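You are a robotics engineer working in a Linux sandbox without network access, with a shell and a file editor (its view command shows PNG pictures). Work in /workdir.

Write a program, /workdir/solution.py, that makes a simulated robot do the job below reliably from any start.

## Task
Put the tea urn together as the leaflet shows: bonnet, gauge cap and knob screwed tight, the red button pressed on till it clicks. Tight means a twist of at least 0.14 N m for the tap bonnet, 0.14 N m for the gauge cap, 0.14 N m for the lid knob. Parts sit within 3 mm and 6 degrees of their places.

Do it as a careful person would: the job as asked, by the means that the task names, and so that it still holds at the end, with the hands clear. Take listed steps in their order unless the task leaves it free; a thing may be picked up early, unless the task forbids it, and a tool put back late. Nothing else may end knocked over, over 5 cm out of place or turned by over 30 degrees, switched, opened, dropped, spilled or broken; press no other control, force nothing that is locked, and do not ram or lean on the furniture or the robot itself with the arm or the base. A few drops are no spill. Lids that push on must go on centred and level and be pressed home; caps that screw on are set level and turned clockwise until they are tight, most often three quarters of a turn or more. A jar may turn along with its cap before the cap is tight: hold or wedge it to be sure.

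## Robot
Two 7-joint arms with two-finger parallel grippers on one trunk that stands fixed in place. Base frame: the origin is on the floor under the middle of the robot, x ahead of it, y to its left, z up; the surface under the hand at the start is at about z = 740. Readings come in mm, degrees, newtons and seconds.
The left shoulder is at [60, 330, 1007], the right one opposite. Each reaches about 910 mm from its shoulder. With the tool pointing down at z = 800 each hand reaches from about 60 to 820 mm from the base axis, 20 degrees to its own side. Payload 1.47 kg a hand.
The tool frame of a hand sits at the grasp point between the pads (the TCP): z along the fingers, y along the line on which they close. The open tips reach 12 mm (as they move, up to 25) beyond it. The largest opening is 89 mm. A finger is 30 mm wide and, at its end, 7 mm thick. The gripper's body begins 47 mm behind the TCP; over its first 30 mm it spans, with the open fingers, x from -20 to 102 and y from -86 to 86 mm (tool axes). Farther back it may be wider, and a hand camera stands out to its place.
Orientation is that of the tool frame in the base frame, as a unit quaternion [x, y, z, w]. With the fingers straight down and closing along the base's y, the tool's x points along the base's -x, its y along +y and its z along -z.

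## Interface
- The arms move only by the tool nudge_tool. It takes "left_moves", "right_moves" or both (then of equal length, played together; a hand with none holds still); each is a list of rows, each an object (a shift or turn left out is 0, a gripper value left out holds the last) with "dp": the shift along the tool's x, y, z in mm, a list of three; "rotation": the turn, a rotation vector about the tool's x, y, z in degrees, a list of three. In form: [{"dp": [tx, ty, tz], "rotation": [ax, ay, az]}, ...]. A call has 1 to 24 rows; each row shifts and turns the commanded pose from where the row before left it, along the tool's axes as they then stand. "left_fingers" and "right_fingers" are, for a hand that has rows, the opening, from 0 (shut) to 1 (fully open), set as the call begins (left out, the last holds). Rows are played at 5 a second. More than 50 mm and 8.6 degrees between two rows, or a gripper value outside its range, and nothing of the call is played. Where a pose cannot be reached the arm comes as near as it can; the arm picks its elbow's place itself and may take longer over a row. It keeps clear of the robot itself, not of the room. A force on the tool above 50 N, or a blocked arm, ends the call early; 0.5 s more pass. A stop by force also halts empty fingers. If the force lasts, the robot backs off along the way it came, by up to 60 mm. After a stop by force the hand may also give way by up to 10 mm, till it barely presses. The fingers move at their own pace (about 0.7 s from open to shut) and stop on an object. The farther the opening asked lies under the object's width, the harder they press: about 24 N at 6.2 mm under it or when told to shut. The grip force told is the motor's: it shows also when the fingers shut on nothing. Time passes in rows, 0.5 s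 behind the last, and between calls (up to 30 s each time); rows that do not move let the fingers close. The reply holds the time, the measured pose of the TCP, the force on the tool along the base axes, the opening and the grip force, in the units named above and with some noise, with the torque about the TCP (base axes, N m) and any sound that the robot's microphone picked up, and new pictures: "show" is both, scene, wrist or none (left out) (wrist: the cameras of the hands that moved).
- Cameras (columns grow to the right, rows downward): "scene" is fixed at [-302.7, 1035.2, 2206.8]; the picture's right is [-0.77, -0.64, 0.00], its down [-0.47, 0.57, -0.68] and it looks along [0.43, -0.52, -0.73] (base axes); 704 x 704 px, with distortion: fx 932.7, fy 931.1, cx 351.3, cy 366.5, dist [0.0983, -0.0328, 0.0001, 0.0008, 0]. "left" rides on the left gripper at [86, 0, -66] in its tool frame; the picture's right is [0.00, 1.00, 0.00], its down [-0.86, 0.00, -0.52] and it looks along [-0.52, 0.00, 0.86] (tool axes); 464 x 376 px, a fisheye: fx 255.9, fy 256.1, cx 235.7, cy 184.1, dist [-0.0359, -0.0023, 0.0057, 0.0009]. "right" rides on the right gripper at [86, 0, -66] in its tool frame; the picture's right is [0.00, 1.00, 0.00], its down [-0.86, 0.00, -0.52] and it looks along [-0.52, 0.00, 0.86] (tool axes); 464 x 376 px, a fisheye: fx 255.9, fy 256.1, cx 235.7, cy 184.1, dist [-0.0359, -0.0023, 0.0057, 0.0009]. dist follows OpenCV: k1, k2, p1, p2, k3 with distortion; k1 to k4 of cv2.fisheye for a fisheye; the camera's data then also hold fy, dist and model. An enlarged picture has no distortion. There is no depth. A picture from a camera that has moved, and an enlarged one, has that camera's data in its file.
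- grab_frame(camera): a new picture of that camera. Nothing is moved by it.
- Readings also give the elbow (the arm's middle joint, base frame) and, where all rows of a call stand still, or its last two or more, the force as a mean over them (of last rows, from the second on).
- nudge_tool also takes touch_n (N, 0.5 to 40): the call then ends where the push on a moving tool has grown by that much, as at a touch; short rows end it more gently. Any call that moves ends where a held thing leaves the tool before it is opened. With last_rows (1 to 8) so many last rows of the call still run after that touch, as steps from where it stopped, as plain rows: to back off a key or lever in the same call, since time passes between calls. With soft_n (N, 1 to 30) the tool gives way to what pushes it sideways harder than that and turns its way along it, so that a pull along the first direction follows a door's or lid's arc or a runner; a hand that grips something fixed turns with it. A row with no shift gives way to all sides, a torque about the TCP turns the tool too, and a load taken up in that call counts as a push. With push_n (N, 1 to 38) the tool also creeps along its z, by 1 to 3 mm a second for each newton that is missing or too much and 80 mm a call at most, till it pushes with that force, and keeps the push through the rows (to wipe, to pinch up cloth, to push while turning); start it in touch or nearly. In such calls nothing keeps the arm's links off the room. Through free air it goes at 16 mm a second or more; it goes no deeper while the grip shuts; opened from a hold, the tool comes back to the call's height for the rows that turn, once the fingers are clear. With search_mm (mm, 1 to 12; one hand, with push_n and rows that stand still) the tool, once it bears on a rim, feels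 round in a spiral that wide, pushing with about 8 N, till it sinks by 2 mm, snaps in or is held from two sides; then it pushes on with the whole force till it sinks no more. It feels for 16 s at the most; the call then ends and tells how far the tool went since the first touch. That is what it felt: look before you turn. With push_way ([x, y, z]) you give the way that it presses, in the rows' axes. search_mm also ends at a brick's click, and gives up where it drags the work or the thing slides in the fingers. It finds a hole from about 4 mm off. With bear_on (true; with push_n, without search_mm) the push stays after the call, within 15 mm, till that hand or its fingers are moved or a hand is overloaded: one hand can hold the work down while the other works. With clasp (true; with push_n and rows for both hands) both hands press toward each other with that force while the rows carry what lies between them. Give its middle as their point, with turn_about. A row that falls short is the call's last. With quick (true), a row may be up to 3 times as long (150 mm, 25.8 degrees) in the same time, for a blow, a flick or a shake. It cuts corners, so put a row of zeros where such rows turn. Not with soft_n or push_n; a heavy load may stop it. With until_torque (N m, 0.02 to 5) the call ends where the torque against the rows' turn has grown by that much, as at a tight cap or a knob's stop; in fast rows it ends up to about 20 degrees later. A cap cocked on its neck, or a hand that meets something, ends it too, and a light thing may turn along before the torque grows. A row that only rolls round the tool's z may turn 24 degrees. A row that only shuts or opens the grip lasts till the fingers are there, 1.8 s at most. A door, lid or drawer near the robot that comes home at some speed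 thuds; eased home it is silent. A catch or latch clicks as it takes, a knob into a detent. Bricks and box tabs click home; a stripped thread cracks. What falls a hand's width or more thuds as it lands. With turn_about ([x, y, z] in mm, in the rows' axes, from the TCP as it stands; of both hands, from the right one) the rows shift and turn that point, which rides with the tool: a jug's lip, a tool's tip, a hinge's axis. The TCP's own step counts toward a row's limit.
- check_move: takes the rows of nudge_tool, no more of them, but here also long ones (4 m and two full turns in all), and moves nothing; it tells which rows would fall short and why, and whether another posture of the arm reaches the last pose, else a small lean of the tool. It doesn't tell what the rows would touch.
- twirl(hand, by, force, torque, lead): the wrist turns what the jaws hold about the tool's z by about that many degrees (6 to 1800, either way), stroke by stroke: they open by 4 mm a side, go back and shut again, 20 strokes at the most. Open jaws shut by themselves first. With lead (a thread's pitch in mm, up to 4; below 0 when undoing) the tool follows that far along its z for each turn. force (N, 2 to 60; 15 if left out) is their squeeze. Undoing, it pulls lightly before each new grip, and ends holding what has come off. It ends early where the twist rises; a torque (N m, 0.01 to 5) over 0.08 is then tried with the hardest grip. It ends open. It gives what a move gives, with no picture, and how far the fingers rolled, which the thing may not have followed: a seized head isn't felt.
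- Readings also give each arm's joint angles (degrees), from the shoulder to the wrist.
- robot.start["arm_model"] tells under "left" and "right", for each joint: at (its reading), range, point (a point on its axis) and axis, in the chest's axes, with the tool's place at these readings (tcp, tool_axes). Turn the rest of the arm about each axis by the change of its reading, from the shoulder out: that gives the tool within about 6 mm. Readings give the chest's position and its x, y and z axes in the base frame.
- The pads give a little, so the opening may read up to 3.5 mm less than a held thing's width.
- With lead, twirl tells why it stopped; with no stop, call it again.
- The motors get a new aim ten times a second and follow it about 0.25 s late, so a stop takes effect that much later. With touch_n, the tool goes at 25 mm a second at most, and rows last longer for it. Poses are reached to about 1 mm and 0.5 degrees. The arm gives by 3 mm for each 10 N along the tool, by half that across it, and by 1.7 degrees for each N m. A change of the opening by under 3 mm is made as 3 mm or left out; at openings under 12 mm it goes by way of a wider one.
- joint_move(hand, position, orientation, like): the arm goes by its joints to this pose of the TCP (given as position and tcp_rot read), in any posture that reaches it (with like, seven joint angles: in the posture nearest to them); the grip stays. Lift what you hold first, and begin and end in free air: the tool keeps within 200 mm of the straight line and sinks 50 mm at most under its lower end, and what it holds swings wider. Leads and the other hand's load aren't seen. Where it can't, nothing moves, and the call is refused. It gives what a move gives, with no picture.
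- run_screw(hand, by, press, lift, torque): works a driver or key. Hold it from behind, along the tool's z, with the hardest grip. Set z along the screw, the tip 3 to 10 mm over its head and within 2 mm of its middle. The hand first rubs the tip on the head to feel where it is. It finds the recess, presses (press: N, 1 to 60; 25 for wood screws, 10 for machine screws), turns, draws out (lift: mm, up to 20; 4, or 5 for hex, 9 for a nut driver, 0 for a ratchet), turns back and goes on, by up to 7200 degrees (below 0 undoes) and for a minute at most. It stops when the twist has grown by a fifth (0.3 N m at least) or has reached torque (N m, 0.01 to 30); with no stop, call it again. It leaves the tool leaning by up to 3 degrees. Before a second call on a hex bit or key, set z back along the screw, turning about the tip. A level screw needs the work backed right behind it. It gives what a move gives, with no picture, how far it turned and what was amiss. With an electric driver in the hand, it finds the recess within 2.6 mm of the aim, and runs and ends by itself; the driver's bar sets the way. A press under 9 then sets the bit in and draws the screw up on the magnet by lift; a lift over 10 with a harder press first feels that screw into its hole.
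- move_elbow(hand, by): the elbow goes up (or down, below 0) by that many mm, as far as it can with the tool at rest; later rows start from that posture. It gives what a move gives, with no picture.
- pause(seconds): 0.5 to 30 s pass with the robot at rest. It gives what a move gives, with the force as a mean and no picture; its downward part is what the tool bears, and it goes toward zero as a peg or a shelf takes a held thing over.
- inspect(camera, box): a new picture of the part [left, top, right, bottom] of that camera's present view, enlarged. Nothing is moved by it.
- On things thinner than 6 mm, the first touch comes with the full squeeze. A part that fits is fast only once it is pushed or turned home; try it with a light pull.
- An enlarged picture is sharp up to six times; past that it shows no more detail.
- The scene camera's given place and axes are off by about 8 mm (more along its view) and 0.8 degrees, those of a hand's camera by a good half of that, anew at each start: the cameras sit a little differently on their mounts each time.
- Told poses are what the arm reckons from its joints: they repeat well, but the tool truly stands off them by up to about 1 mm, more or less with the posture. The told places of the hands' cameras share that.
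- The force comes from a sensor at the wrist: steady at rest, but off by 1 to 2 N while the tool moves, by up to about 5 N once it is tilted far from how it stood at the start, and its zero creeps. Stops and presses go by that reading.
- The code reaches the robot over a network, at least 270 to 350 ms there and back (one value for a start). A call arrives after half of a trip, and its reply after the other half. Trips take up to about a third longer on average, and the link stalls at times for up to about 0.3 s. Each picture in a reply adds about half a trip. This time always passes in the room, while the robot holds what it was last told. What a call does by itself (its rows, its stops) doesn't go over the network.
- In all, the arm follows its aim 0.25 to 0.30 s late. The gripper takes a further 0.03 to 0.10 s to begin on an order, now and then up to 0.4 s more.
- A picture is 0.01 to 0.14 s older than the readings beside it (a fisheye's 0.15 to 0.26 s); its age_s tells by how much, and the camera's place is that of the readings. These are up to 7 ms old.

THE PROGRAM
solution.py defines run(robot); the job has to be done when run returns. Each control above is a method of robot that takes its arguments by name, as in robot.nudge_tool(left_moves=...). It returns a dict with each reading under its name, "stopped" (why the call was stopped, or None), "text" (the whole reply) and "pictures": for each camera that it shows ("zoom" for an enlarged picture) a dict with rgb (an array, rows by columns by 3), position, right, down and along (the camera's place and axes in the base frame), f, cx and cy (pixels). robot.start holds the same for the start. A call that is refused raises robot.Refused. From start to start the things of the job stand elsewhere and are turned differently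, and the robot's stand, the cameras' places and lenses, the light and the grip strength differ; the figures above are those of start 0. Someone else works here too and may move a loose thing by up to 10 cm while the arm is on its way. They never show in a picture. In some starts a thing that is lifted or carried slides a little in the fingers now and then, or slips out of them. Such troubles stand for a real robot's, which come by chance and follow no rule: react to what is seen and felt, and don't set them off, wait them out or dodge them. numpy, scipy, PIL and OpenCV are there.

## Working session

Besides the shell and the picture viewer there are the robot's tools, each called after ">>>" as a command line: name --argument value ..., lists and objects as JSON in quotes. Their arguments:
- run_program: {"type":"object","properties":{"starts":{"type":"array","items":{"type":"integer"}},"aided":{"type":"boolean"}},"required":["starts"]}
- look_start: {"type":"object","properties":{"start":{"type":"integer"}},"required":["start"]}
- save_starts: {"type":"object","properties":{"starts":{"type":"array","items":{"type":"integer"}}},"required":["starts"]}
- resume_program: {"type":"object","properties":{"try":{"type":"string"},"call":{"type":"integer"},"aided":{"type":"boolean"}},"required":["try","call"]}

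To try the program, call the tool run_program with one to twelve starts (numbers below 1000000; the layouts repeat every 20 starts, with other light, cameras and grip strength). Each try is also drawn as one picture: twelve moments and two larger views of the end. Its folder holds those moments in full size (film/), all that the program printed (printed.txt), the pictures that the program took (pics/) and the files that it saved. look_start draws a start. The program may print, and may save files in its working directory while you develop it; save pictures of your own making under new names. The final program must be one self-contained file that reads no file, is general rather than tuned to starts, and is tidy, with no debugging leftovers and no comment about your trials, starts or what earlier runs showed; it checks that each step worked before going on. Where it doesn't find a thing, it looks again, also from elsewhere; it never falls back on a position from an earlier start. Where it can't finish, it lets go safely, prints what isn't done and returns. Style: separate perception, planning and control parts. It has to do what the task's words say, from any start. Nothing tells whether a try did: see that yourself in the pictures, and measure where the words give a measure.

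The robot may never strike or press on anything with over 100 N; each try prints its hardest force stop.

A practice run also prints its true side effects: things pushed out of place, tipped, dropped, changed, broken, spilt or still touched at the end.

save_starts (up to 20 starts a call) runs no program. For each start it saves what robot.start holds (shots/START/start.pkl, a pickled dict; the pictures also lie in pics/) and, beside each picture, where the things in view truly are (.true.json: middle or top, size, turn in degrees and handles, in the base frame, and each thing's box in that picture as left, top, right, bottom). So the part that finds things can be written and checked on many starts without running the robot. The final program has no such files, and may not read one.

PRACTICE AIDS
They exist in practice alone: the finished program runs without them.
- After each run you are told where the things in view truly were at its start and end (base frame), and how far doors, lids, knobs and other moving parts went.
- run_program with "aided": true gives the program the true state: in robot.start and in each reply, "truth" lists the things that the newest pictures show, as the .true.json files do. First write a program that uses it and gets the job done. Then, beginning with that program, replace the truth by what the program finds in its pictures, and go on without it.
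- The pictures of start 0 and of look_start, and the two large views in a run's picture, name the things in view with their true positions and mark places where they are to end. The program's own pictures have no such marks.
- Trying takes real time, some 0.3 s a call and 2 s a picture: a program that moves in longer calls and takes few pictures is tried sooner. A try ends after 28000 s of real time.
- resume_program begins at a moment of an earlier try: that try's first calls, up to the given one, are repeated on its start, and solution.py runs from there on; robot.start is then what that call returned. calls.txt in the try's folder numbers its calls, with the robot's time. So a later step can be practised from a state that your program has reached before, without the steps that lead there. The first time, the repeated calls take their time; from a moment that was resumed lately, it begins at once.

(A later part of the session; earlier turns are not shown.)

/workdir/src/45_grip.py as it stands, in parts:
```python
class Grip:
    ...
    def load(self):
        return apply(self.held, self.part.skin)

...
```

```bash
cd /workdir && ls && cat exp/d1.py && wc -l src/*.py
```

```text
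__pycache__
exp
pics
runs
shots
solution.py
src
src_old1
src_old2
src_old3
src_old4
start0
tools
view

def run(robot):
    TR[0] = Tracer(robot); job = Job(TR[0]); room = job.room
    rng = np.random.default_rng(int(robot.start['pictures']['left']['f'] * 1000))
    for hand in job.hands.values(): hand.rise_to(TABLE + 390)
    job.survey(); records = []
    def keep(view): return dict(view.__dict__, image=None, blockers=[p for _, p in view.blockers])
    for i in rng.permutation(15):
        part = PARTS[i]
        try:
            if part not in room.loose: continue
            plan = job.approach(part, 0); job.pick(part, plan); hand = job.hand; start = job.origin
            h = rng.choice([130, 220, 300]); way = way_up(hand.arm, room, hand.aim, hand.body(job.grip.load))
            top = way[1] if len(way) == 2 else way[-1]
            if len(way) == 2: hand.rise_to(min(top[2, 3], hand.aim[2, 3] + h - job.grip.foot))
            else:
                for pose in way[1:]: hand.move(pose)
            h = job.grip.foot; inward = unit((np.array([430, 330 * hand.arm.sign, 0]) - place_of(hand.aim)) * (1, 1, 0))
            d = 60 * inward if h > 270 else 40 * UP
            try: hand.play([shift(*(k * d / 2)) @ hand.aim for k in (1, 2)], part.width + 3.5)
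            except Trouble: pass
            job.grip = None; hand.set_fingers(FULL_OPENING); hand.rest(3); first = hand.frame()
            t = TR[0].truth[part.name]; log('DROPPED', part.name, 'h %.0f' % h, 'from', place_of(start), t, hand.sounds[-1:]); hand.sounds.clear()
            c = np.array(t['centre']); views = []
            if c[2] > 730:
                for tool in plan_looks(hand.arm, room, c, 85 + 0.8 * part.shape.size):
                    hand.travel(room, tool, opening=FULL_OPENING); hand.rest()
                    views.append(hand.close_up(c + circle(part.shape.size * 0.7 + 25, 0)[:, :3]))
            records.append(dict(name=part.name, h=h, start=start, truth=TR[0].truth[part.name], first=keep(first), views=[keep(v) for v in views], loose={p.name: v for p, v in room.loose.items()}))
            room.clutter = Ground(np.minimum(room.clutter.gaps, np.hypot(*np.meshgrid(room.clutter.corner[0] + room.clutter.step * np.arange(room.clutter.gaps.shape[1]) - c[0], room.clutter.corner[1] + room.clutter.step * np.arange(room.clutter.gaps.shape[0]) - c[1])) + 10), room.clutter.corner, room.clutter.step)
        except Exception as e:
            log(traceback.format_exc())
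            try: job.grip = None; job.hand.set_fingers(FULL_OPENING if job.hand.aim[2, 3] > 850 else job.hand.gap + 8)
            except Exception: pass
    pickle.dump(records, open('drops.pkl', 'wb'))
    log('FINAL SURVEY'); job.survey(); job.finish(); snapshot(job, 'end'); print(len(records))
  252 src/00_geometry.py
  215 src/10_models.py
  370 src/20_perception.py
  381 src/30_planning.py
  167 src/40_control.py
  180 src/45_grip.py
  278 src/50_job.py
 1843 total
```

>>> run_program --starts '[20,21,22,23,24,25,26,27,28,29,30,31]' --aided true

```text
start 20: the program ran to its end; ended at 1058 s after 562 calls; force stops 0; side effects: urn bonnet on the floor; urn stem was dropped, not set down; urn spreader was dropped, not set down; urn lid was dropped, not set down; urn basket was dropped, not set down; picture: runs/021_start20/film.png
truly, at the start (base frame, mm): drip pan middle [683.0, 403.0, 750.0], turned 112.0 degrees; drip grid middle [343.0, 351.0, 753.0], turned -9.0 degrees; tap plunger middle [479.0, 464.0, 763.0], turned -73.0 degrees; tap spring middle [573.0, -245.0, 746.0], turned 177.0 degrees; gauge tube middle [694.0, -327.0, 822.0], turned -84.0 degrees; pump stem middle [431.0, 355.0, 801.0], turned -149.0 degrees; leaf basket middle [645.0, 268.0, 762.0], turned 28.0 degrees; white filter disc middle [344.0, 230.0, 756.0], turned 2.0 degrees; water spreader middle [485.0, 243.0, 748.0], turned -90.0 degrees; sealing ring middle [425.0, -421.0, 745.0], turned -96.0 degrees; urn lid middle [413.0, -193.0, 759.0], turned -15.0 degrees; tap bonnet middle [302.0, -5.0, 748.0], turned 59.0 degrees; red tap button middle [712.0, 115.0, 747.0], turned 52.0 degrees; gauge cap middle [747.0, -434.0, 754.0], turned -143.0 degrees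; lid knob middle [603.0, -192.0, 751.0], turned -129.0 degrees; tea urn middle [510.0, 32.0, 868.0], turned -90.0 degrees
truly, at the end (base frame, mm): drip pan middle [560.0, 303.0, 750.0], turned -30.0 degrees; drip grid middle [339.0, 505.0, 753.0], turned -1.0 degrees; tap plunger middle [438.0, 449.0, 747.0], turned -69.0 degrees; tap spring middle [449.0, -278.0, 747.0], turned 152.0 degrees; gauge tube middle [450.0, -342.0, 746.0], turned -66.0 degrees; pump stem middle [316.0, 338.0, 751.0], turned 62.0 degrees; leaf basket middle [673.0, 318.0, 762.0], turned 68.0 degrees; white filter disc middle [374.0, 203.0, 756.0], turned 2.0 degrees; water spreader middle [480.0, 240.0, 748.0], turned -94.0 degrees; sealing ring middle [407.0, -461.0, 745.0], turned -92.0 degrees; urn lid middle [412.0, -192.0, 759.0], turned -15.0 degrees; red tap button middle [716.0, 100.0, 747.0], turned 40.0 degrees; gauge cap middle [355.0, -439.0, 755.0], turned -22.0 degrees; lid knob middle [603.0, -192.0, 751.0], turned -125.0 degrees; empty tier middle [485.0, -610.0, 765.0], turned -90.0 degrees
13

start 21: the program ran to its end; ended at 1106 s after 570 calls; force stops 0; side effects: urn button on the floor; urn basket was dropped, not set down; urn spreader was dropped, not set down; urn stem was dropped, not set down; urn lid was dropped, not set down; picture: runs/021_start21/film.png
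truly, at the start (base frame, mm): drip pan middle [708.0, 409.0, 750.0], turned -175.0 degrees; drip grid middle [528.0, 411.0, 753.0], turned 29.0 degrees; tap plunger middle [419.0, 355.0, 763.0], turned -136.0 degrees; tap spring middle [695.0, -381.0, 746.0], turned 123.0 degrees; gauge tube middle [821.0, -487.0, 822.0], turned -72.0 degrees; pump stem middle [696.0, 209.0, 801.0], turned 16.0 degrees; leaf basket middle [578.0, 107.0, 762.0], turned 89.0 degrees; white filter disc middle [579.0, 292.0, 756.0], turned 165.0 degrees; water spreader middle [418.0, 168.0, 748.0], turned 88.0 degrees; sealing ring middle [461.0, -520.0, 745.0], turned 73.0 degrees; urn lid middle [504.0, -319.0, 759.0], turned -178.0 degrees; tap bonnet middle [629.0, -296.0, 748.0], turned 48.0 degrees; red tap button middle [362.0, -262.0, 747.0], turned 75.0 degrees; gauge cap middle [650.0, -536.0, 754.0], turned 151.0 degrees; lid knob middle [386.0, -201.0, 751.0], turned 89.0 degrees; tea urn middle [560.0, -68.0, 868.0], turned -90.0 degrees
truly, at the end (base frame, mm): drip pan middle [682.0, 460.0, 750.0], turned -179.0 degrees; drip grid middle [454.0, 548.0, 756.0], turned 39.0 degrees; tap plunger middle [379.0, 364.0, 747.0], turned -99.0 degrees; tap spring middle [630.0, -373.0, 746.0], turned 149.0 degrees; gauge tube middle [716.0, -459.0, 817.0], turned -73.0 degrees; pump stem middle [591.0, 233.0, 803.0], turned 15.0 degrees; leaf basket middle [585.0, 122.0, 762.0], turned 91.0 degrees; white filter disc middle [581.0, 293.0, 756.0], turned 165.0 degrees; water spreader middle [420.0, 167.0, 748.0], turned 85.0 degrees; sealing ring middle [447.0, -536.0, 745.0], turned 73.0 degrees; urn lid middle [505.0, -320.0, 759.0], turned -172.0 degrees; tap bonnet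 middle [629.0, -297.0, 748.0], turned 51.0 degrees; gauge cap middle [644.0, -546.0, 754.0], turned 142.0 degrees; lid knob middle [385.0, -191.0, 751.0], turned 93.0 degrees
13

start 22: the program ran to its end; ended at 1031 s after 535 calls; force stops 0; side effects: urn spreader was dropped, not set down; urn stem was dropped, not set down; urn basket was dropped, not set down; urn lid was dropped, not set down; picture: runs/021_start22/film.png
truly, at the start (base frame, mm): drip pan middle [607.0, 538.0, 750.0], turned 130.0 degrees; drip grid middle [403.0, 474.0, 753.0], turned -46.0 degrees; tap plunger middle [397.0, 183.0, 763.0], turned -159.0 degrees; tap spring middle [641.0, -375.0, 746.0], turned -115.0 degrees; gauge tube middle [598.0, -318.0, 822.0], turned -91.0 degrees; pump stem middle [680.0, 417.0, 801.0], turned -99.0 degrees; leaf basket middle [641.0, 238.0, 762.0], turned -178.0 degrees; white filter disc middle [560.0, 405.0, 756.0], turned -48.0 degrees; water spreader middle [502.0, 247.0, 748.0], turned -78.0 degrees; sealing ring middle [431.0, -402.0, 745.0], turned -30.0 degrees; urn lid middle [514.0, -181.0, 759.0], turned -83.0 degrees; tap bonnet middle [382.0, -213.0, 748.0], turned -21.0 degrees; red tap button middle [322.0, -167.0, 747.0], turned 167.0 degrees; gauge cap middle [708.0, -461.0, 754.0], turned -164.0 degrees; lid knob middle [643.0, -116.0, 751.0], turned -158.0 degrees; tea urn middle [510.0, 32.0, 868.0], turned -90.0 degrees
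truly, at the end (base frame, mm): drip pan middle [543.0, 600.0, 750.0], turned -93.0 degrees; drip grid middle [400.0, 471.0, 753.0], turned -46.0 degrees; tap plunger middle [373.0, 231.0, 747.0], turned -156.0 degrees; tap spring middle [686.0, -238.0, 747.0], turned -18.0 degrees; gauge tube middle [420.0, -272.0, 746.0], turned 60.0 degrees; pump stem middle [729.0, 427.0, 801.0], turned -86.0 degrees; leaf basket middle [640.0, 272.0, 762.0], turned -179.0 degrees; white filter disc middle [555.0, 405.0, 756.0], turned -43.0 degrees; water spreader middle [502.0, 247.0, 748.0], turned -77.0 degrees; sealing ring middle [428.0, -397.0, 745.0], turned -31.0 degrees; urn lid middle [512.0, -180.0, 759.0], turned -86.0 degrees; tap bonnet middle [382.0, -213.0, 748.0], turned -21.0 degrees; red tap button middle [320.0, -168.0, 747.0], turned 175.0 degrees; gauge cap middle [657.0, -445.0, 754.0], turned -165.0 degrees; empty tier middle [485.0, -610.0, 765.0], turned -90.0 degrees
13

start 23: the program ran to its end; ended at 1078 s after 568 calls; force stops 0; side effects: urn grid on the floor; urn basket was dropped, not set down; urn stem was dropped, not set down; urn lid was dropped, not set down; urn spreader was dropped, not set down; picture: runs/021_start23/film.png
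truly, at the start (base frame, mm): drip pan middle [376.0, 411.0, 750.0], turned 70.0 degrees; drip grid middle [365.0, 41.0, 753.0], turned -93.0 degrees; tap plunger middle [467.0, 24.0, 763.0], turned 117.0 degrees; gauge tube middle [676.0, -486.0, 822.0], turned -102.0 degrees; pump stem middle [703.0, -201.0, 801.0], turned -23.0 degrees; leaf basket middle [613.0, 71.0, 762.0], turned -94.0 degrees; white filter disc middle [415.0, 253.0, 756.0], turned 86.0 degrees; water spreader middle [566.0, 247.0, 748.0], turned 71.0 degrees; sealing ring middle [449.0, -558.0, 745.0], turned -92.0 degrees; urn lid middle [475.0, -340.0, 759.0], turned -86.0 degrees; tap bonnet middle [352.0, -345.0, 748.0], turned 128.0 degrees; red tap button middle [630.0, -415.0, 747.0], turned 96.0 degrees; gauge cap middle [674.0, -333.0, 754.0], turned 124.0 degrees; lid knob middle [734.0, -609.0, 751.0], turned -111.0 degrees; tea urn middle [510.0, -118.0, 868.0], turned -90.0 degrees
truly, at the end (base frame, mm): drip pan middle [408.0, 362.0, 750.0], turned 43.0 degrees; tap plunger middle [355.0, 49.0, 747.0], turned 71.0 degrees; tap spring middle [690.0, -280.0, 746.0], turned 159.0 degrees; gauge tube middle [468.0, -477.0, 746.0], turned -111.0 degrees; pump stem middle [696.0, -146.0, 754.0], turned -165.0 degrees; leaf basket middle [603.0, 98.0, 762.0], turned -95.0 degrees; white filter disc middle [412.0, 255.0, 756.0], turned 89.0 degrees; water spreader middle [566.0, 248.0, 748.0], turned 70.0 degrees; sealing ring middle [448.0, -560.0, 745.0], turned -92.0 degrees; urn lid middle [472.0, -340.0, 759.0], turned -85.0 degrees; tap bonnet middle [350.0, -248.0, 748.0], turned -137.0 degrees; red tap button middle [547.0, -576.0, 747.0], turned -90.0 degrees;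 gauge cap middle [674.0, -335.0, 754.0], turned 111.0 degrees; lid knob middle [635.0, -606.0, 751.0], turned -32.0 degrees; red tin lid middle [495.0, 689.0, 746.0], turned -90.0 degrees
15

start 24: the program ran to its end; ended at 993 s after 515 calls; force stops 0; side effects: urn lid was dropped, not set down; urn basket was dropped, not set down; urn stem was dropped, not set down; picture: runs/021_start24/film.png
truly, at the start (base frame, mm): drip pan middle [535.0, 420.0, 750.0], turned -94.0 degrees; drip grid middle [535.0, 511.0, 753.0], turned -51.0 degrees; tap plunger middle [245.0, 148.0, 763.0], turned -160.0 degrees; tap spring middle [508.0, -418.0, 746.0], turned 137.0 degrees; gauge tube middle [564.0, -474.0, 822.0], turned -94.0 degrees; pump stem middle [606.0, 285.0, 801.0], turned 154.0 degrees; leaf basket middle [525.0, 175.0, 762.0], turned -90.0 degrees; white filter disc middle [390.0, 423.0, 756.0], turned 134.0 degrees; water spreader middle [337.0, 193.0, 748.0], turned -82.0 degrees; sealing ring middle [335.0, -485.0, 745.0], turned -96.0 degrees; urn lid middle [420.0, -282.0, 759.0], turned -93.0 degrees; tap bonnet middle [246.0, -288.0, 748.0], turned -18.0 degrees; red tap button middle [542.0, -295.0, 747.0], turned 149.0 degrees; gauge cap middle [667.0, -303.0, 754.0], turned -156.0 degrees; lid knob middle [591.0, -177.0, 751.0], turned -97.0 degrees; tea urn middle [410.0, -18.0, 868.0], turned -90.0 degrees
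truly, at the end (base frame, mm): drip pan middle [461.0, 530.0, 750.0], turned 61.0 degrees; drip grid middle [644.0, 453.0, 756.0], turned 175.0 degrees; tap plunger middle [229.0, 98.0, 747.0], turned 163.0 degrees; tap spring middle [440.0, -374.0, 747.0], turned 108.0 degrees; gauge tube middle [646.0, -478.0, 766.0], turned -90.0 degrees; pump stem middle [606.0, 285.0, 801.0], turned 164.0 degrees; leaf basket middle [536.0, 200.0, 762.0], turned -89.0 degrees; white filter disc middle [388.0, 423.0, 756.0], turned 136.0 degrees; water spreader middle [335.0, 192.0, 748.0], turned -82.0 degrees; sealing ring middle [339.0, -480.0, 745.0], turned -95.0 degrees; urn lid middle [422.0, -284.0, 759.0], turned -88.0 degrees; tap bonnet middle [245.0, -296.0, 748.0], turned -22.0 degrees; red tap button middle [534.0, -295.0, 747.0], turned 147.0 degrees; gauge cap middle [672.0, -270.0, 755.0], turned 171.0 degrees; lid knob middle [583.0, -210.0, 751.0], turned -83.0 degrees; empty tier middle [385.0, -660.0, 765.0], turned -90.0 degrees
14

start 25: the program ran to its end; ended at 1094 s after 560 calls; force stops 0; side effects: urn basket was dropped, not set down; urn stem was dropped, not set down; urn lid was dropped, not set down; picture: runs/021_start25/film.png
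truly, at the start (base frame, mm): drip pan middle [553.0, 449.0, 750.0], turned -17.0 degrees; drip grid middle [448.0, 489.0, 753.0], turned -117.0 degrees; tap plunger middle [602.0, 306.0, 763.0], turned 150.0 degrees; tap spring middle [241.0, -65.0, 746.0], turned 102.0 degrees; gauge tube middle [556.0, -339.0, 822.0], turned -117.0 degrees; pump stem middle [440.0, 375.0, 801.0], turned -138.0 degrees; leaf basket middle [533.0, 212.0, 762.0], turned -95.0 degrees; white filter disc middle [295.0, 397.0, 756.0], turned 35.0 degrees; water spreader middle [372.0, 218.0, 748.0], turned -85.0 degrees; sealing ring middle [293.0, -420.0, 745.0], turned 92.0 degrees; urn lid middle [352.0, -212.0, 759.0], turned -68.0 degrees; tap bonnet middle [722.0, -72.0, 748.0], turned 29.0 degrees; red tap button middle [607.0, 106.0, 747.0], turned -15.0 degrees; gauge cap middle [479.0, -371.0, 754.0], turned -128.0 degrees; lid knob middle [428.0, -429.0, 751.0], turned 5.0 degrees; tea urn middle [410.0, 32.0, 868.0], turned -90.0 degrees
truly, at the end (base frame, mm): drip pan middle [560.0, 476.0, 750.0], turned -102.0 degrees; drip grid middle [586.0, 412.0, 756.0], turned -111.0 degrees; tap plunger middle [602.0, 306.0, 763.0], turned 150.0 degrees; gauge tube middle [556.0, -339.0, 822.0], turned -148.0 degrees; pump stem middle [317.0, 366.0, 756.0], turned -75.0 degrees; leaf basket middle [535.0, 277.0, 762.0], turned -93.0 degrees; white filter disc middle [293.0, 398.0, 756.0], turned 38.0 degrees; water spreader middle [371.0, 219.0, 748.0], turned -87.0 degrees; sealing ring middle [295.0, -424.0, 745.0], turned 92.0 degrees; urn lid middle [352.0, -211.0, 759.0], turned -71.0 degrees; tap bonnet middle [675.0, -84.0, 748.0], turned 29.0 degrees; red tap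 button middle [593.0, 177.0, 747.0], turned 2.0 degrees; gauge cap middle [436.0, -504.0, 755.0], turned 162.0 degrees; lid knob middle [381.0, -457.0, 757.0], turned -137.0 degrees; empty tier middle [385.0, -610.0, 765.0], turned -90.0 degrees; green chutney pot middle [483.0, -515.0, 753.0], turned -90.0 degrees
14

start 26: the program ran to its end; ended at 1060 s after 551 calls; force stops 0; side effects: urn lid was dropped, not set down; urn basket was dropped, not set down; urn stem was dropped, not set down; picture: runs/021_start26/film.png
truly, at the start (base frame, mm): drip pan middle [561.0, 425.0, 750.0], turned 25.0 degrees; drip grid middle [448.0, 396.0, 753.0], turned -86.0 degrees; tap plunger middle [497.0, 225.0, 763.0], turned 141.0 degrees; tap spring middle [629.0, -70.0, 746.0], turned 115.0 degrees; gauge tube middle [718.0, -414.0, 822.0], turned -66.0 degrees; pump stem middle [590.0, 277.0, 801.0], turned -35.0 degrees; leaf basket middle [572.0, 119.0, 762.0], turned -88.0 degrees; white filter disc middle [352.0, 276.0, 756.0], turned -63.0 degrees; water spreader middle [421.0, 129.0, 748.0], turned -91.0 degrees; sealing ring middle [452.0, -497.0, 745.0], turned 90.0 degrees; urn lid middle [458.0, -306.0, 759.0], turned -79.0 degrees; tap bonnet middle [284.0, -169.0, 748.0], turned 143.0 degrees; red tap button middle [614.0, -373.0, 747.0], turned 162.0 degrees; gauge cap middle [325.0, -345.0, 754.0], turned 176.0 degrees; lid knob middle [630.0, -500.0, 751.0], turned 107.0 degrees; tea urn middle [460.0, -68.0, 868.0], turned -90.0 degrees
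truly, at the end (base frame, mm): drip pan middle [542.0, 453.0, 750.0], turned 130.0 degrees; drip grid middle [658.0, 423.0, 756.0], turned -3.0 degrees; tap plunger middle [451.0, 218.0, 747.0], turned 91.0 degrees; tap spring middle [574.0, -412.0, 747.0], turned -52.0 degrees; gauge tube middle [517.0, -432.0, 746.0], turned -104.0 degrees; pump stem middle [440.0, 279.0, 755.0], turned -104.0 degrees; leaf basket middle [566.0, 164.0, 762.0], turned -87.0 degrees; white filter disc middle [355.0, 273.0, 756.0], turned -69.0 degrees; water spreader middle [419.0, 130.0, 748.0], turned -89.0 degrees; sealing ring middle [445.0, -503.0, 745.0], turned 90.0 degrees; urn lid middle [459.0, -305.0, 759.0], turned -74.0 degrees; tap bonnet middle [351.0, -293.0, 748.0], turned -41.0 degrees; red tap button middle [639.0, -376.0, 751.0], turned 83.0 degrees; gauge cap middle [316.0, -350.0, 754.0], turned 169.0 degrees; lid knob middle [632.0, -500.0, 751.0], turned 96.0 degrees; empty tier middle [435.0, -710.0, 765.0], turned -90.0 degrees
15

start 27: the program ran to its end; ended at 992 s after 518 calls; force stops 0; side effects: urn basket was dropped, not set down; urn stem was dropped, not set down; urn spreader was dropped, not set down; picture: runs/021_start27/film.png
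truly, at the start (base frame, mm): drip pan middle [315.0, 408.0, 750.0], turned 162.0 degrees; drip grid middle [313.0, 253.0, 753.0], turned -5.0 degrees; tap plunger middle [228.0, 104.0, 763.0], turned -159.0 degrees; tap spring middle [201.0, -162.0, 746.0], turned 90.0 degrees; gauge tube middle [673.0, -446.0, 822.0], turned -84.0 degrees; pump stem middle [544.0, 324.0, 801.0], turned -176.0 degrees; leaf basket middle [671.0, -103.0, 762.0], turned -13.0 degrees; white filter disc middle [417.0, 321.0, 756.0], turned -90.0 degrees; water spreader middle [456.0, 132.0, 748.0], turned 23.0 degrees; sealing ring middle [325.0, -507.0, 745.0], turned 169.0 degrees; urn lid middle [340.0, -290.0, 759.0], turned -98.0 degrees; tap bonnet middle [286.0, 80.0, 748.0], turned 136.0 degrees; red tap button middle [588.0, -230.0, 747.0], turned -7.0 degrees; gauge cap middle [541.0, -209.0, 754.0], turned -114.0 degrees; lid knob middle [550.0, -321.0, 751.0], turned 72.0 degrees; tea urn middle [410.0, -68.0, 868.0], turned -90.0 degrees
truly, at the end (base frame, mm): drip pan middle [313.0, 489.0, 750.0], turned -58.0 degrees; drip grid middle [314.0, 258.0, 753.0], turned -5.0 degrees; tap plunger middle [273.0, 101.0, 747.0], turned -54.0 degrees; tap spring middle [202.0, -162.0, 746.0], turned 99.0 degrees; gauge tube middle [601.0, -428.0, 817.0], turned -91.0 degrees; pump stem middle [392.0, 354.0, 756.0], turned 30.0 degrees; leaf basket middle [655.0, -187.0, 762.0], turned -12.0 degrees; white filter disc middle [410.0, 321.0, 756.0], turned -87.0 degrees; water spreader middle [457.0, 132.0, 748.0], turned 20.0 degrees; sealing ring middle [327.0, -506.0, 745.0], turned 170.0 degrees; urn lid middle [338.0, -292.0, 759.0], turned -96.0 degrees; tap bonnet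 middle [283.0, 74.0, 748.0], turned 136.0 degrees; red tap button middle [586.0, -231.0, 747.0], turned -4.0 degrees; gauge cap middle [539.0, -234.0, 754.0], turned -105.0 degrees; lid knob middle [559.0, -323.0, 751.0], turned 94.0 degrees; empty tier middle [385.0, -710.0, 765.0], turned -90.0 degrees
14

start 28: the program ran to its end; ended at 1029 s after 529 calls; force stops 0; side effects: urn lid was dropped, not set down; urn spreader was dropped, not set down; urn stem was dropped, not set down; urn basket was dropped, not set down; picture: runs/021_start28/film.png
truly, at the start (base frame, mm): drip pan middle [614.0, 453.0, 750.0], turned 1.0 degrees; drip grid middle [412.0, 581.0, 753.0], turned -108.0 degrees; tap plunger middle [268.0, 227.0, 763.0], turned 1.0 degrees; tap spring middle [227.0, 35.0, 746.0], turned -55.0 degrees; gauge tube middle [564.0, -198.0, 822.0], turned -82.0 degrees; pump stem middle [607.0, 48.0, 801.0], turned -16.0 degrees; leaf basket middle [411.0, 263.0, 762.0], turned -84.0 degrees; white filter disc middle [325.0, 430.0, 756.0], turned -143.0 degrees; water spreader middle [504.0, 410.0, 748.0], turned 81.0 degrees; sealing ring middle [302.0, -369.0, 745.0], turned 5.0 degrees; urn lid middle [366.0, -139.0, 759.0], turned -85.0 degrees; tap bonnet middle [487.0, -114.0, 748.0], turned 93.0 degrees; red tap button middle [246.0, -147.0, 747.0], turned 138.0 degrees; gauge cap middle [632.0, -356.0, 754.0], turned -77.0 degrees; lid knob middle [508.0, -341.0, 751.0], turned -108.0 degrees; tea urn middle [410.0, 82.0, 868.0], turned -90.0 degrees
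truly, at the end (base frame, mm): drip pan middle [605.0, 553.0, 750.0], turned 106.0 degrees; drip grid middle [610.0, 446.0, 753.0], turned 72.0 degrees; tap plunger middle [274.0, 266.0, 747.0], turned -11.0 degrees; tap spring middle [226.0, 36.0, 746.0], turned -29.0 degrees; gauge tube middle [590.0, -194.0, 840.0], turned -96.0 degrees; pump stem middle [703.0, -17.0, 755.0], turned 80.0 degrees; leaf basket middle [403.0, 343.0, 762.0], turned -83.0 degrees; white filter disc middle [328.0, 432.0, 756.0], turned -138.0 degrees; water spreader middle [503.0, 411.0, 748.0], turned 82.0 degrees; sealing ring middle [304.0, -370.0, 745.0], turned 5.0 degrees; urn lid middle [364.0, -141.0, 759.0], turned -84.0 degrees; tap bonnet middle [487.0, -118.0, 748.0], turned 84.0 degrees; red tap button middle [242.0, -214.0, 747.0], turned 136.0 degrees; gauge cap middle [639.0, -363.0, 754.0], turned -68.0 degrees; lid knob middle [510.0, -341.0, 751.0], turned -99.0 degrees; empty tier middle [385.0, -560.0, 765.0], turned -90.0 degrees
15

start 29: the program ran to its end; ended at 970 s after 491 calls; force stops 0; side effects: urn grid on the floor; picture: runs/021_start29/film.png
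truly, at the start (base frame, mm): drip pan middle [566.0, 450.0, 750.0], turned -86.0 degrees; drip grid middle [256.0, 266.0, 753.0], turned 160.0 degrees; tap plunger middle [275.0, 176.0, 763.0], turned -60.0 degrees; tap spring middle [518.0, -217.0, 746.0], turned 147.0 degrees; gauge tube middle [581.0, -417.0, 822.0], turned -98.0 degrees; pump stem middle [369.0, 497.0, 801.0], turned -99.0 degrees; leaf basket middle [589.0, 234.0, 762.0], turned -94.0 degrees; white filter disc middle [437.0, 345.0, 756.0], turned 154.0 degrees; water spreader middle [399.0, 176.0, 748.0], turned -94.0 degrees; sealing ring middle [339.0, -479.0, 745.0], turned -10.0 degrees; urn lid middle [365.0, -243.0, 759.0], turned -62.0 degrees; tap bonnet middle [236.0, 117.0, 748.0], turned 74.0 degrees; red tap button middle [643.0, -32.0, 747.0], turned 64.0 degrees; gauge cap middle [630.0, -495.0, 754.0], turned 140.0 degrees; lid knob middle [697.0, -222.0, 751.0], turned -154.0 degrees; tea urn middle [410.0, -18.0, 868.0], turned -90.0 degrees
truly, at the end (base frame, mm): drip pan middle [622.0, 377.0, 750.0], turned 69.0 degrees; drip grid middle [162.0, 547.0, 13.0], turned 12.0 degrees; tap plunger middle [272.0, 143.0, 747.0], turned 73.0 degrees; tap spring middle [518.0, -217.0, 746.0], turned 130.0 degrees; gauge tube middle [665.0, -423.0, 765.0], turned -81.0 degrees; pump stem middle [368.0, 499.0, 801.0], turned -105.0 degrees; leaf basket middle [566.0, 190.0, 762.0], turned -96.0 degrees; white filter disc middle [432.0, 345.0, 756.0], turned 155.0 degrees; water spreader middle [397.0, 178.0, 748.0], turned -93.0 degrees; sealing ring middle [341.0, -476.0, 745.0], turned -10.0 degrees; urn lid middle [364.0, -243.0, 759.0], turned -59.0 degrees; tap bonnet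 middle [240.0, 123.0, 748.0], turned 75.0 degrees; red tap button middle [525.0, 56.0, 753.0], turned -137.0 degrees; gauge cap middle [634.0, -465.0, 755.0], turned 173.0 degrees; lid knob middle [697.0, -223.0, 751.0], turned -146.0 degrees; empty tier middle [385.0, -660.0, 765.0], turned -90.0 degrees
14

start 30: the program ran to its end; ended at 1091 s after 577 calls; force stops 0; side effects: urn lid was dropped, not set down; urn spreader was dropped, not set down; urn basket was dropped, not set down; urn stem was dropped, not set down; picture: runs/021_start30/film.png
truly, at the start (base frame, mm): drip pan middle [532.0, 567.0, 750.0], turned 132.0 degrees; drip grid middle [389.0, 539.0, 753.0], turned 89.0 degrees; tap plunger middle [359.0, 458.0, 763.0], turned -97.0 degrees; tap spring middle [636.0, 74.0, 746.0], turned 123.0 degrees; gauge tube middle [648.0, -274.0, 822.0], turned -95.0 degrees; pump stem middle [612.0, 426.0, 801.0], turned -84.0 degrees; leaf basket middle [573.0, 284.0, 762.0], turned 7.0 degrees; white filter disc middle [265.0, 358.0, 756.0], turned 156.0 degrees; water spreader middle [410.0, 314.0, 748.0], turned -89.0 degrees; sealing ring middle [345.0, -372.0, 745.0], turned -88.0 degrees; urn lid middle [377.0, -142.0, 759.0], turned -80.0 degrees; tap bonnet middle [232.0, 113.0, 748.0], turned 138.0 degrees; red tap button middle [514.0, -271.0, 747.0], turned -27.0 degrees; gauge cap middle [670.0, -143.0, 754.0], turned 170.0 degrees; lid knob middle [703.0, -347.0, 751.0], turned -149.0 degrees; tea urn middle [410.0, 82.0, 868.0], turned -90.0 degrees
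truly, at the end (base frame, mm): drip pan middle [602.0, 624.0, 750.0], turned 124.0 degrees; drip grid middle [662.0, 534.0, 773.0], turned 90.0 degrees; tap plunger middle [379.0, 521.0, 747.0], turned -135.0 degrees; tap spring middle [612.0, 27.0, 747.0], turned -154.0 degrees; gauge tube middle [510.0, -297.0, 746.0], turned -81.0 degrees; pump stem middle [614.0, 426.0, 801.0], turned -70.0 degrees; leaf basket middle [543.0, 336.0, 762.0], turned 7.0 degrees; white filter disc middle [265.0, 359.0, 756.0], turned 156.0 degrees; water spreader middle [410.0, 313.0, 748.0], turned -89.0 degrees; sealing ring middle [349.0, -377.0, 745.0], turned -87.0 degrees; urn lid middle [378.0, -140.0, 759.0], turned -76.0 degrees; tap bonnet middle [227.0, 124.0, 748.0], turned 141.0 degrees; red tap button middle [603.0, -383.0, 751.0], turned 11.0 degrees; gauge cap middle [705.0, -239.0, 754.0], turned -136.0 degrees; lid knob middle [677.0, -377.0, 758.0], turned 141.0 degrees; empty tier middle [385.0, -560.0, 765.0], turned -90.0 degrees
15

start 31: the program ran to its end; ended at 1101 s after 591 calls; force stops 0; side effects: urn stem was dropped, not set down; urn spreader was dropped, not set down; urn basket was dropped, not set down; picture: runs/021_start31/film.png
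truly, at the start (base frame, mm): drip pan middle [650.0, 348.0, 750.0], turned 56.0 degrees; drip grid middle [495.0, 234.0, 753.0], turned -164.0 degrees; tap plunger middle [638.0, -132.0, 763.0], turned -17.0 degrees; tap spring middle [524.0, -494.0, 746.0], turned 39.0 degrees; gauge tube middle [608.0, -481.0, 822.0], turned -91.0 degrees; pump stem middle [507.0, 413.0, 801.0], turned 178.0 degrees; leaf basket middle [633.0, 186.0, 762.0], turned -163.0 degrees; white filter disc middle [323.0, 307.0, 756.0], turned 176.0 degrees; water spreader middle [458.0, 119.0, 748.0], turned -90.0 degrees; sealing ring middle [378.0, -516.0, 745.0], turned 45.0 degrees; urn lid middle [481.0, -279.0, 759.0], turned -95.0 degrees; tap bonnet middle [359.0, -239.0, 748.0], turned -173.0 degrees; red tap button middle [662.0, -328.0, 747.0], turned 44.0 degrees; gauge cap middle [655.0, -219.0, 754.0], turned 87.0 degrees; lid knob middle [741.0, -403.0, 751.0], turned -42.0 degrees; tea urn middle [460.0, -68.0, 868.0], turned -90.0 degrees
truly, at the end (base frame, mm): drip pan middle [640.0, 340.0, 750.0], turned -37.0 degrees; drip grid middle [370.0, -12.0, 759.0], turned -169.0 degrees; tap plunger middle [699.0, -77.0, 747.0], turned -60.0 degrees; tap spring middle [552.0, -385.0, 747.0], turned 24.0 degrees; gauge tube middle [601.0, -465.0, 781.0], turned -109.0 degrees; pump stem middle [397.0, 404.0, 755.0], turned 44.0 degrees; leaf basket middle [614.0, 152.0, 762.0], turned -163.0 degrees; white filter disc middle [321.0, 307.0, 756.0], turned -178.0 degrees; water spreader middle [458.0, 119.0, 748.0], turned -89.0 degrees; sealing ring middle [378.0, -510.0, 745.0], turned 46.0 degrees; urn lid middle [470.0, -282.0, 759.0], turned -97.0 degrees; tap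 bonnet middle [363.0, -171.0, 748.0], turned -178.0 degrees; red tap button middle [615.0, -355.0, 747.0], turned 33.0 degrees; gauge cap middle [657.0, -220.0, 754.0], turned 102.0 degrees; lid knob middle [711.0, -307.0, 751.0], turned 80.0 degrees; empty tier middle [435.0, -710.0, 765.0], turned -90.0 degrees
14
```

```bash
cd /workdir && python3 - <<'E'
import pickle,glob,numpy as np,collections
rows=collections.defaultdict(list)
for f in sorted(glob.glob('runs/021_start*/drops.pkl')):
    for k,r in enumerate(pickle.load(open(f,'rb'))):
        t=r['truth']; d=np.hypot(*(np.array(t['centre'][:2])-r['start'][:2,3]))
        rows[r['name']].append('%s/%d h%d d%d t%d z%d'%(f[14:16],k,r['h'],d,t['tilt'],t['centre'][2]))
for n,v in rows.items(): print(n,' | '.join(v))
E
grep -c Traceback runs/021_start*/log.txt
```

```text
drip pan 20/0 h220 d157 t0 z750 | 22/0 h220 d88 t180 z750 | 23/0 h219 d58 t0 z750 | 24/0 h220 d124 t169 z757 | 25/0 h220 d26 t180 z750 | 26/0 h220 d33 t180 z750 | 27/0 h220 d80 t180 z750 | 28/0 h219 d100 t180 z750 | 29/0 h220 d92 t180 z750 | 30/0 h295 d88 t0 z750 | 31/0 h219 d11 t180 z750
red tap button 20/1 h295 d13 t0 z747 | 21/1 h129 d75 t90 z11 | 22/2 h130 d3 t0 z747 | 23/2 h130 d179 t180 z747 | 24/2 h130 d8 t0 z747 | 25/2 h129 d73 t0 z747 | 26/2 h129 d23 t90 z751 | 27/2 h130 d2 t0 z747 | 28/2 h129 d65 t0 z747 | 29/2 h295 d147 t0 z753 | 30/2 h129 d141 t90 z751 | 31/2 h295 d54 t0 z747
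gauge tube 20/2 h294 d244 t90 z746 | 21/2 h294 d105 t0 z817 | 22/3 h294 d190 t90 z746 | 23/3 h293 d207 t90 z746 | 24/3 h130 d82 t105 z766 | 25/3 h129 d0 t0 z822 | 26/3 h295 d200 t90 z746 | 27/3 h294 d74 t0 z817 | 28/3 h130 d25 t22 z840 | 29/3 h130 d83 t105 z765 | 30/3 h295 d139 t90 z746 | 31/3 h296 d39 t0 z817
tap spring 20/3 h219 d128 t90 z747 | 21/4 h294 d64 t0 z746 | 22/5 h219 d143 t90 z747 | 23/5 h294 d60 t0 z746 | 24/5 h219 d81 t90 z747 | 25/5 h219 d0 t0 z746 | 26/5 h295 d346 t90 z747 | 27/5 h219 d0 t0 z746 | 28/5 h220 d2 t0 z746 | 29/5 h220 d0 t0 z746 | 30/5 h294 d53 t90 z747 | 31/5 h219 d113 t90 z747
water spreader 20/4 h220 d1 t0 z748 | 22/6 h129 d0 t0 z748 | 23/6 h130 d0 t0 z748 | 25/6 h129 d2 t0 z748 | 26/6 h129 d3 t0 z748 | 27/6 h129 d0 t0 z748 | 28/6 h130 d1 t0 z748 | 29/6 h130 d3 t0 z748 | 30/6 h129 d1 t0 z748 | 31/6 h129 d0 t0 z748
lid knob 20/5 h130 d0 t0 z751 | 21/5 h129 d10 t0 z751 | 22/7 h130 d119 t0 z751 | 23/7 h294 d97 t180 z751 | 24/6 h129 d32 t0 z751 | 25/7 h129 d54 t159 z757 | 26/7 h130 d2 t0 z751 | 27/7 h130 d9 t0 z751 | 28/7 h129 d1 t0 z751 | 29/7 h129 d0 t0 z751 | 30/7 h129 d38 t90 z758
tap bonnet 20/6 h130 d94 t90 z17 | 21/6 h130 d0 t0 z748 | 23/8 h129 d98 t180 z748 | 24/7 h129 d7 t0 z748 | 25/8 h295 d48 t0 z748 | 26/8 h129 d140 t180 z748 | 27/8 h130 d5 t0 z748 | 28/8 h130 d4 t0 z748 | 29/8 h129 d7 t0 z748 | 30/8 h130 d12 t0 z748 | 31/7 h130 d68 t0 z748
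leaf basket 20/7 h129 d57 t0 z762 | 21/7 h129 d17 t0 z762 | 22/8 h129 d32 t0 z762 | 23/9 h218 d28 t0 z762 | 24/8 h130 d27 t0 z762 | 25/9 h220 d66 t0 z762 | 26/9 h220 d45 t0 z762 | 27/9 h296 d87 t0 z762 | 28/9 h219 d80 t0 z762 | 29/9 h220 d50 t0 z762 | 30/9 h219 d59 t0 z762 | 31/8 h219 d38 t0 z762
urn lid 20/8 h220 d2 t0 z759 | 21/8 h219 d2 t0 z759 | 22/9 h220 d2 t0 z759 | 23/10 h130 d3 t0 z759 | 24/9 h220 d2 t0 z759 | 25/10 h129 d0 t0 z759 | 26/10 h130 d1 t0 z759 | 27/10 h130 d3 t0 z759 | 28/10 h129 d5 t0 z759 | 29/10 h130 d1 t0 z759 | 30/10 h129 d2 t0 z759 | 31/9 h129 d12 t0 z759
drip grid 20/9 h129 d153 t180 z753 | 21/9 h130 d155 t141 z756 | 23/11 h220 d220 t0 z13 | 24/10 h294 d123 t141 z756 | 25/11 h219 d158 t141 z756 | 26/11 h219 d211 t141 z756 | 28/11 h220 d239 t0 z753 | 29/11 h219 d295 t180 z13 | 30/11 h220 d272 t43 z773 | 31/10 h220 d276 t180 z759
gauge cap 20/10 h294 d392 t90 z755 | 21/10 h218 d10 t0 z754 | 22/10 h295 d53 t0 z754 | 23/12 h130 d0 t0 z754 | 24/11 h219 d32 t90 z755 | 25/12 h129 d139 t90 z755 | 26/12 h130 d12 t0 z754 | 27/11 h219 d24 t0 z754 | 28/12 h130 d8 t0 z754 | 29/12 h129 d30 t90 z755 | 30/12 h130 d101 t180 z754 | 31/11 h130 d1 t0 z754
tap plunger 20/11 h130 d42 t97 z747 | 21/11 h129 d41 t97 z747 | 22/11 h220 d52 t97 z747 | 23/13 h220 d115 t97 z747 | 24/12 h129 d52 t97 z747 | 26/13 h220 d44 t97 z747 | 27/12 h129 d43 t97 z747 | 28/13 h220 d39 t97 z747 | 29/13 h219 d33 t97 z747 | 30/13 h219 d64 t97 z747 | 31/12 h294 d81 t97 z747
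pump stem 20/12 h219 d115 t104 z751 | 21/12 h294 d108 t6 z803 | 22/12 h294 d50 t0 z801 | 23/14 h295 d57 t100 z754 | 24/13 h219 d0 t0 z801 | 25/13 h218 d123 t99 z756 | 26/14 h220 d150 t100 z755 | 27/13 h219 d155 t102 z756 | 28/14 h295 d115 t100 z755 | 30/14 h220 d2 t0 z801 | 31/13 h219 d110 t100 z755
sealing ring 21/0 h220 d19 t0 z745 | 22/1 h129 d6 t0 z745 | 23/1 h130 d1 t0 z745 | 24/1 h130 d6 t0 z745 | 25/1 h129 d5 t0 z745 | 26/1 h129 d9 t0 z745 | 27/1 h130 d1 t0 z745 | 28/1 h129 d1 t0 z745 | 29/1 h130 d3 t0 z745 | 30/1 h130 d6 t0 z745 | 31/1 h129 d6 t0 z745
white filter disc 21/3 h129 d1 t0 z756 | 22/4 h219 d0 t0 z756 | 23/4 h220 d4 t0 z756 | 24/4 h219 d3 t0 z756 | 25/4 h219 d2 t0 z756 | 26/4 h219 d3 t0 z756 | 27/4 h220 d0 t0 z756 | 28/4 h219 d3 t0 z756 | 29/4 h220 d5 t0 z756 | 30/4 h219 d1 t0 z756 | 31/4 h219 d1 t0 z756
runs/021_start20/log.txt:2
runs/021_start21/log.txt:2
runs/021_start22/log.txt:2
runs/021_start23/log.txt:0
runs/021_start24/log.txt:1
runs/021_start25/log.txt:1
runs/021_start26/log.txt:0
runs/021_start27/log.txt:1
runs/021_start28/log.txt:0
runs/021_start29/log.txt:1
runs/021_start30/log.txt:0
runs/021_start31/log.txt:1
```

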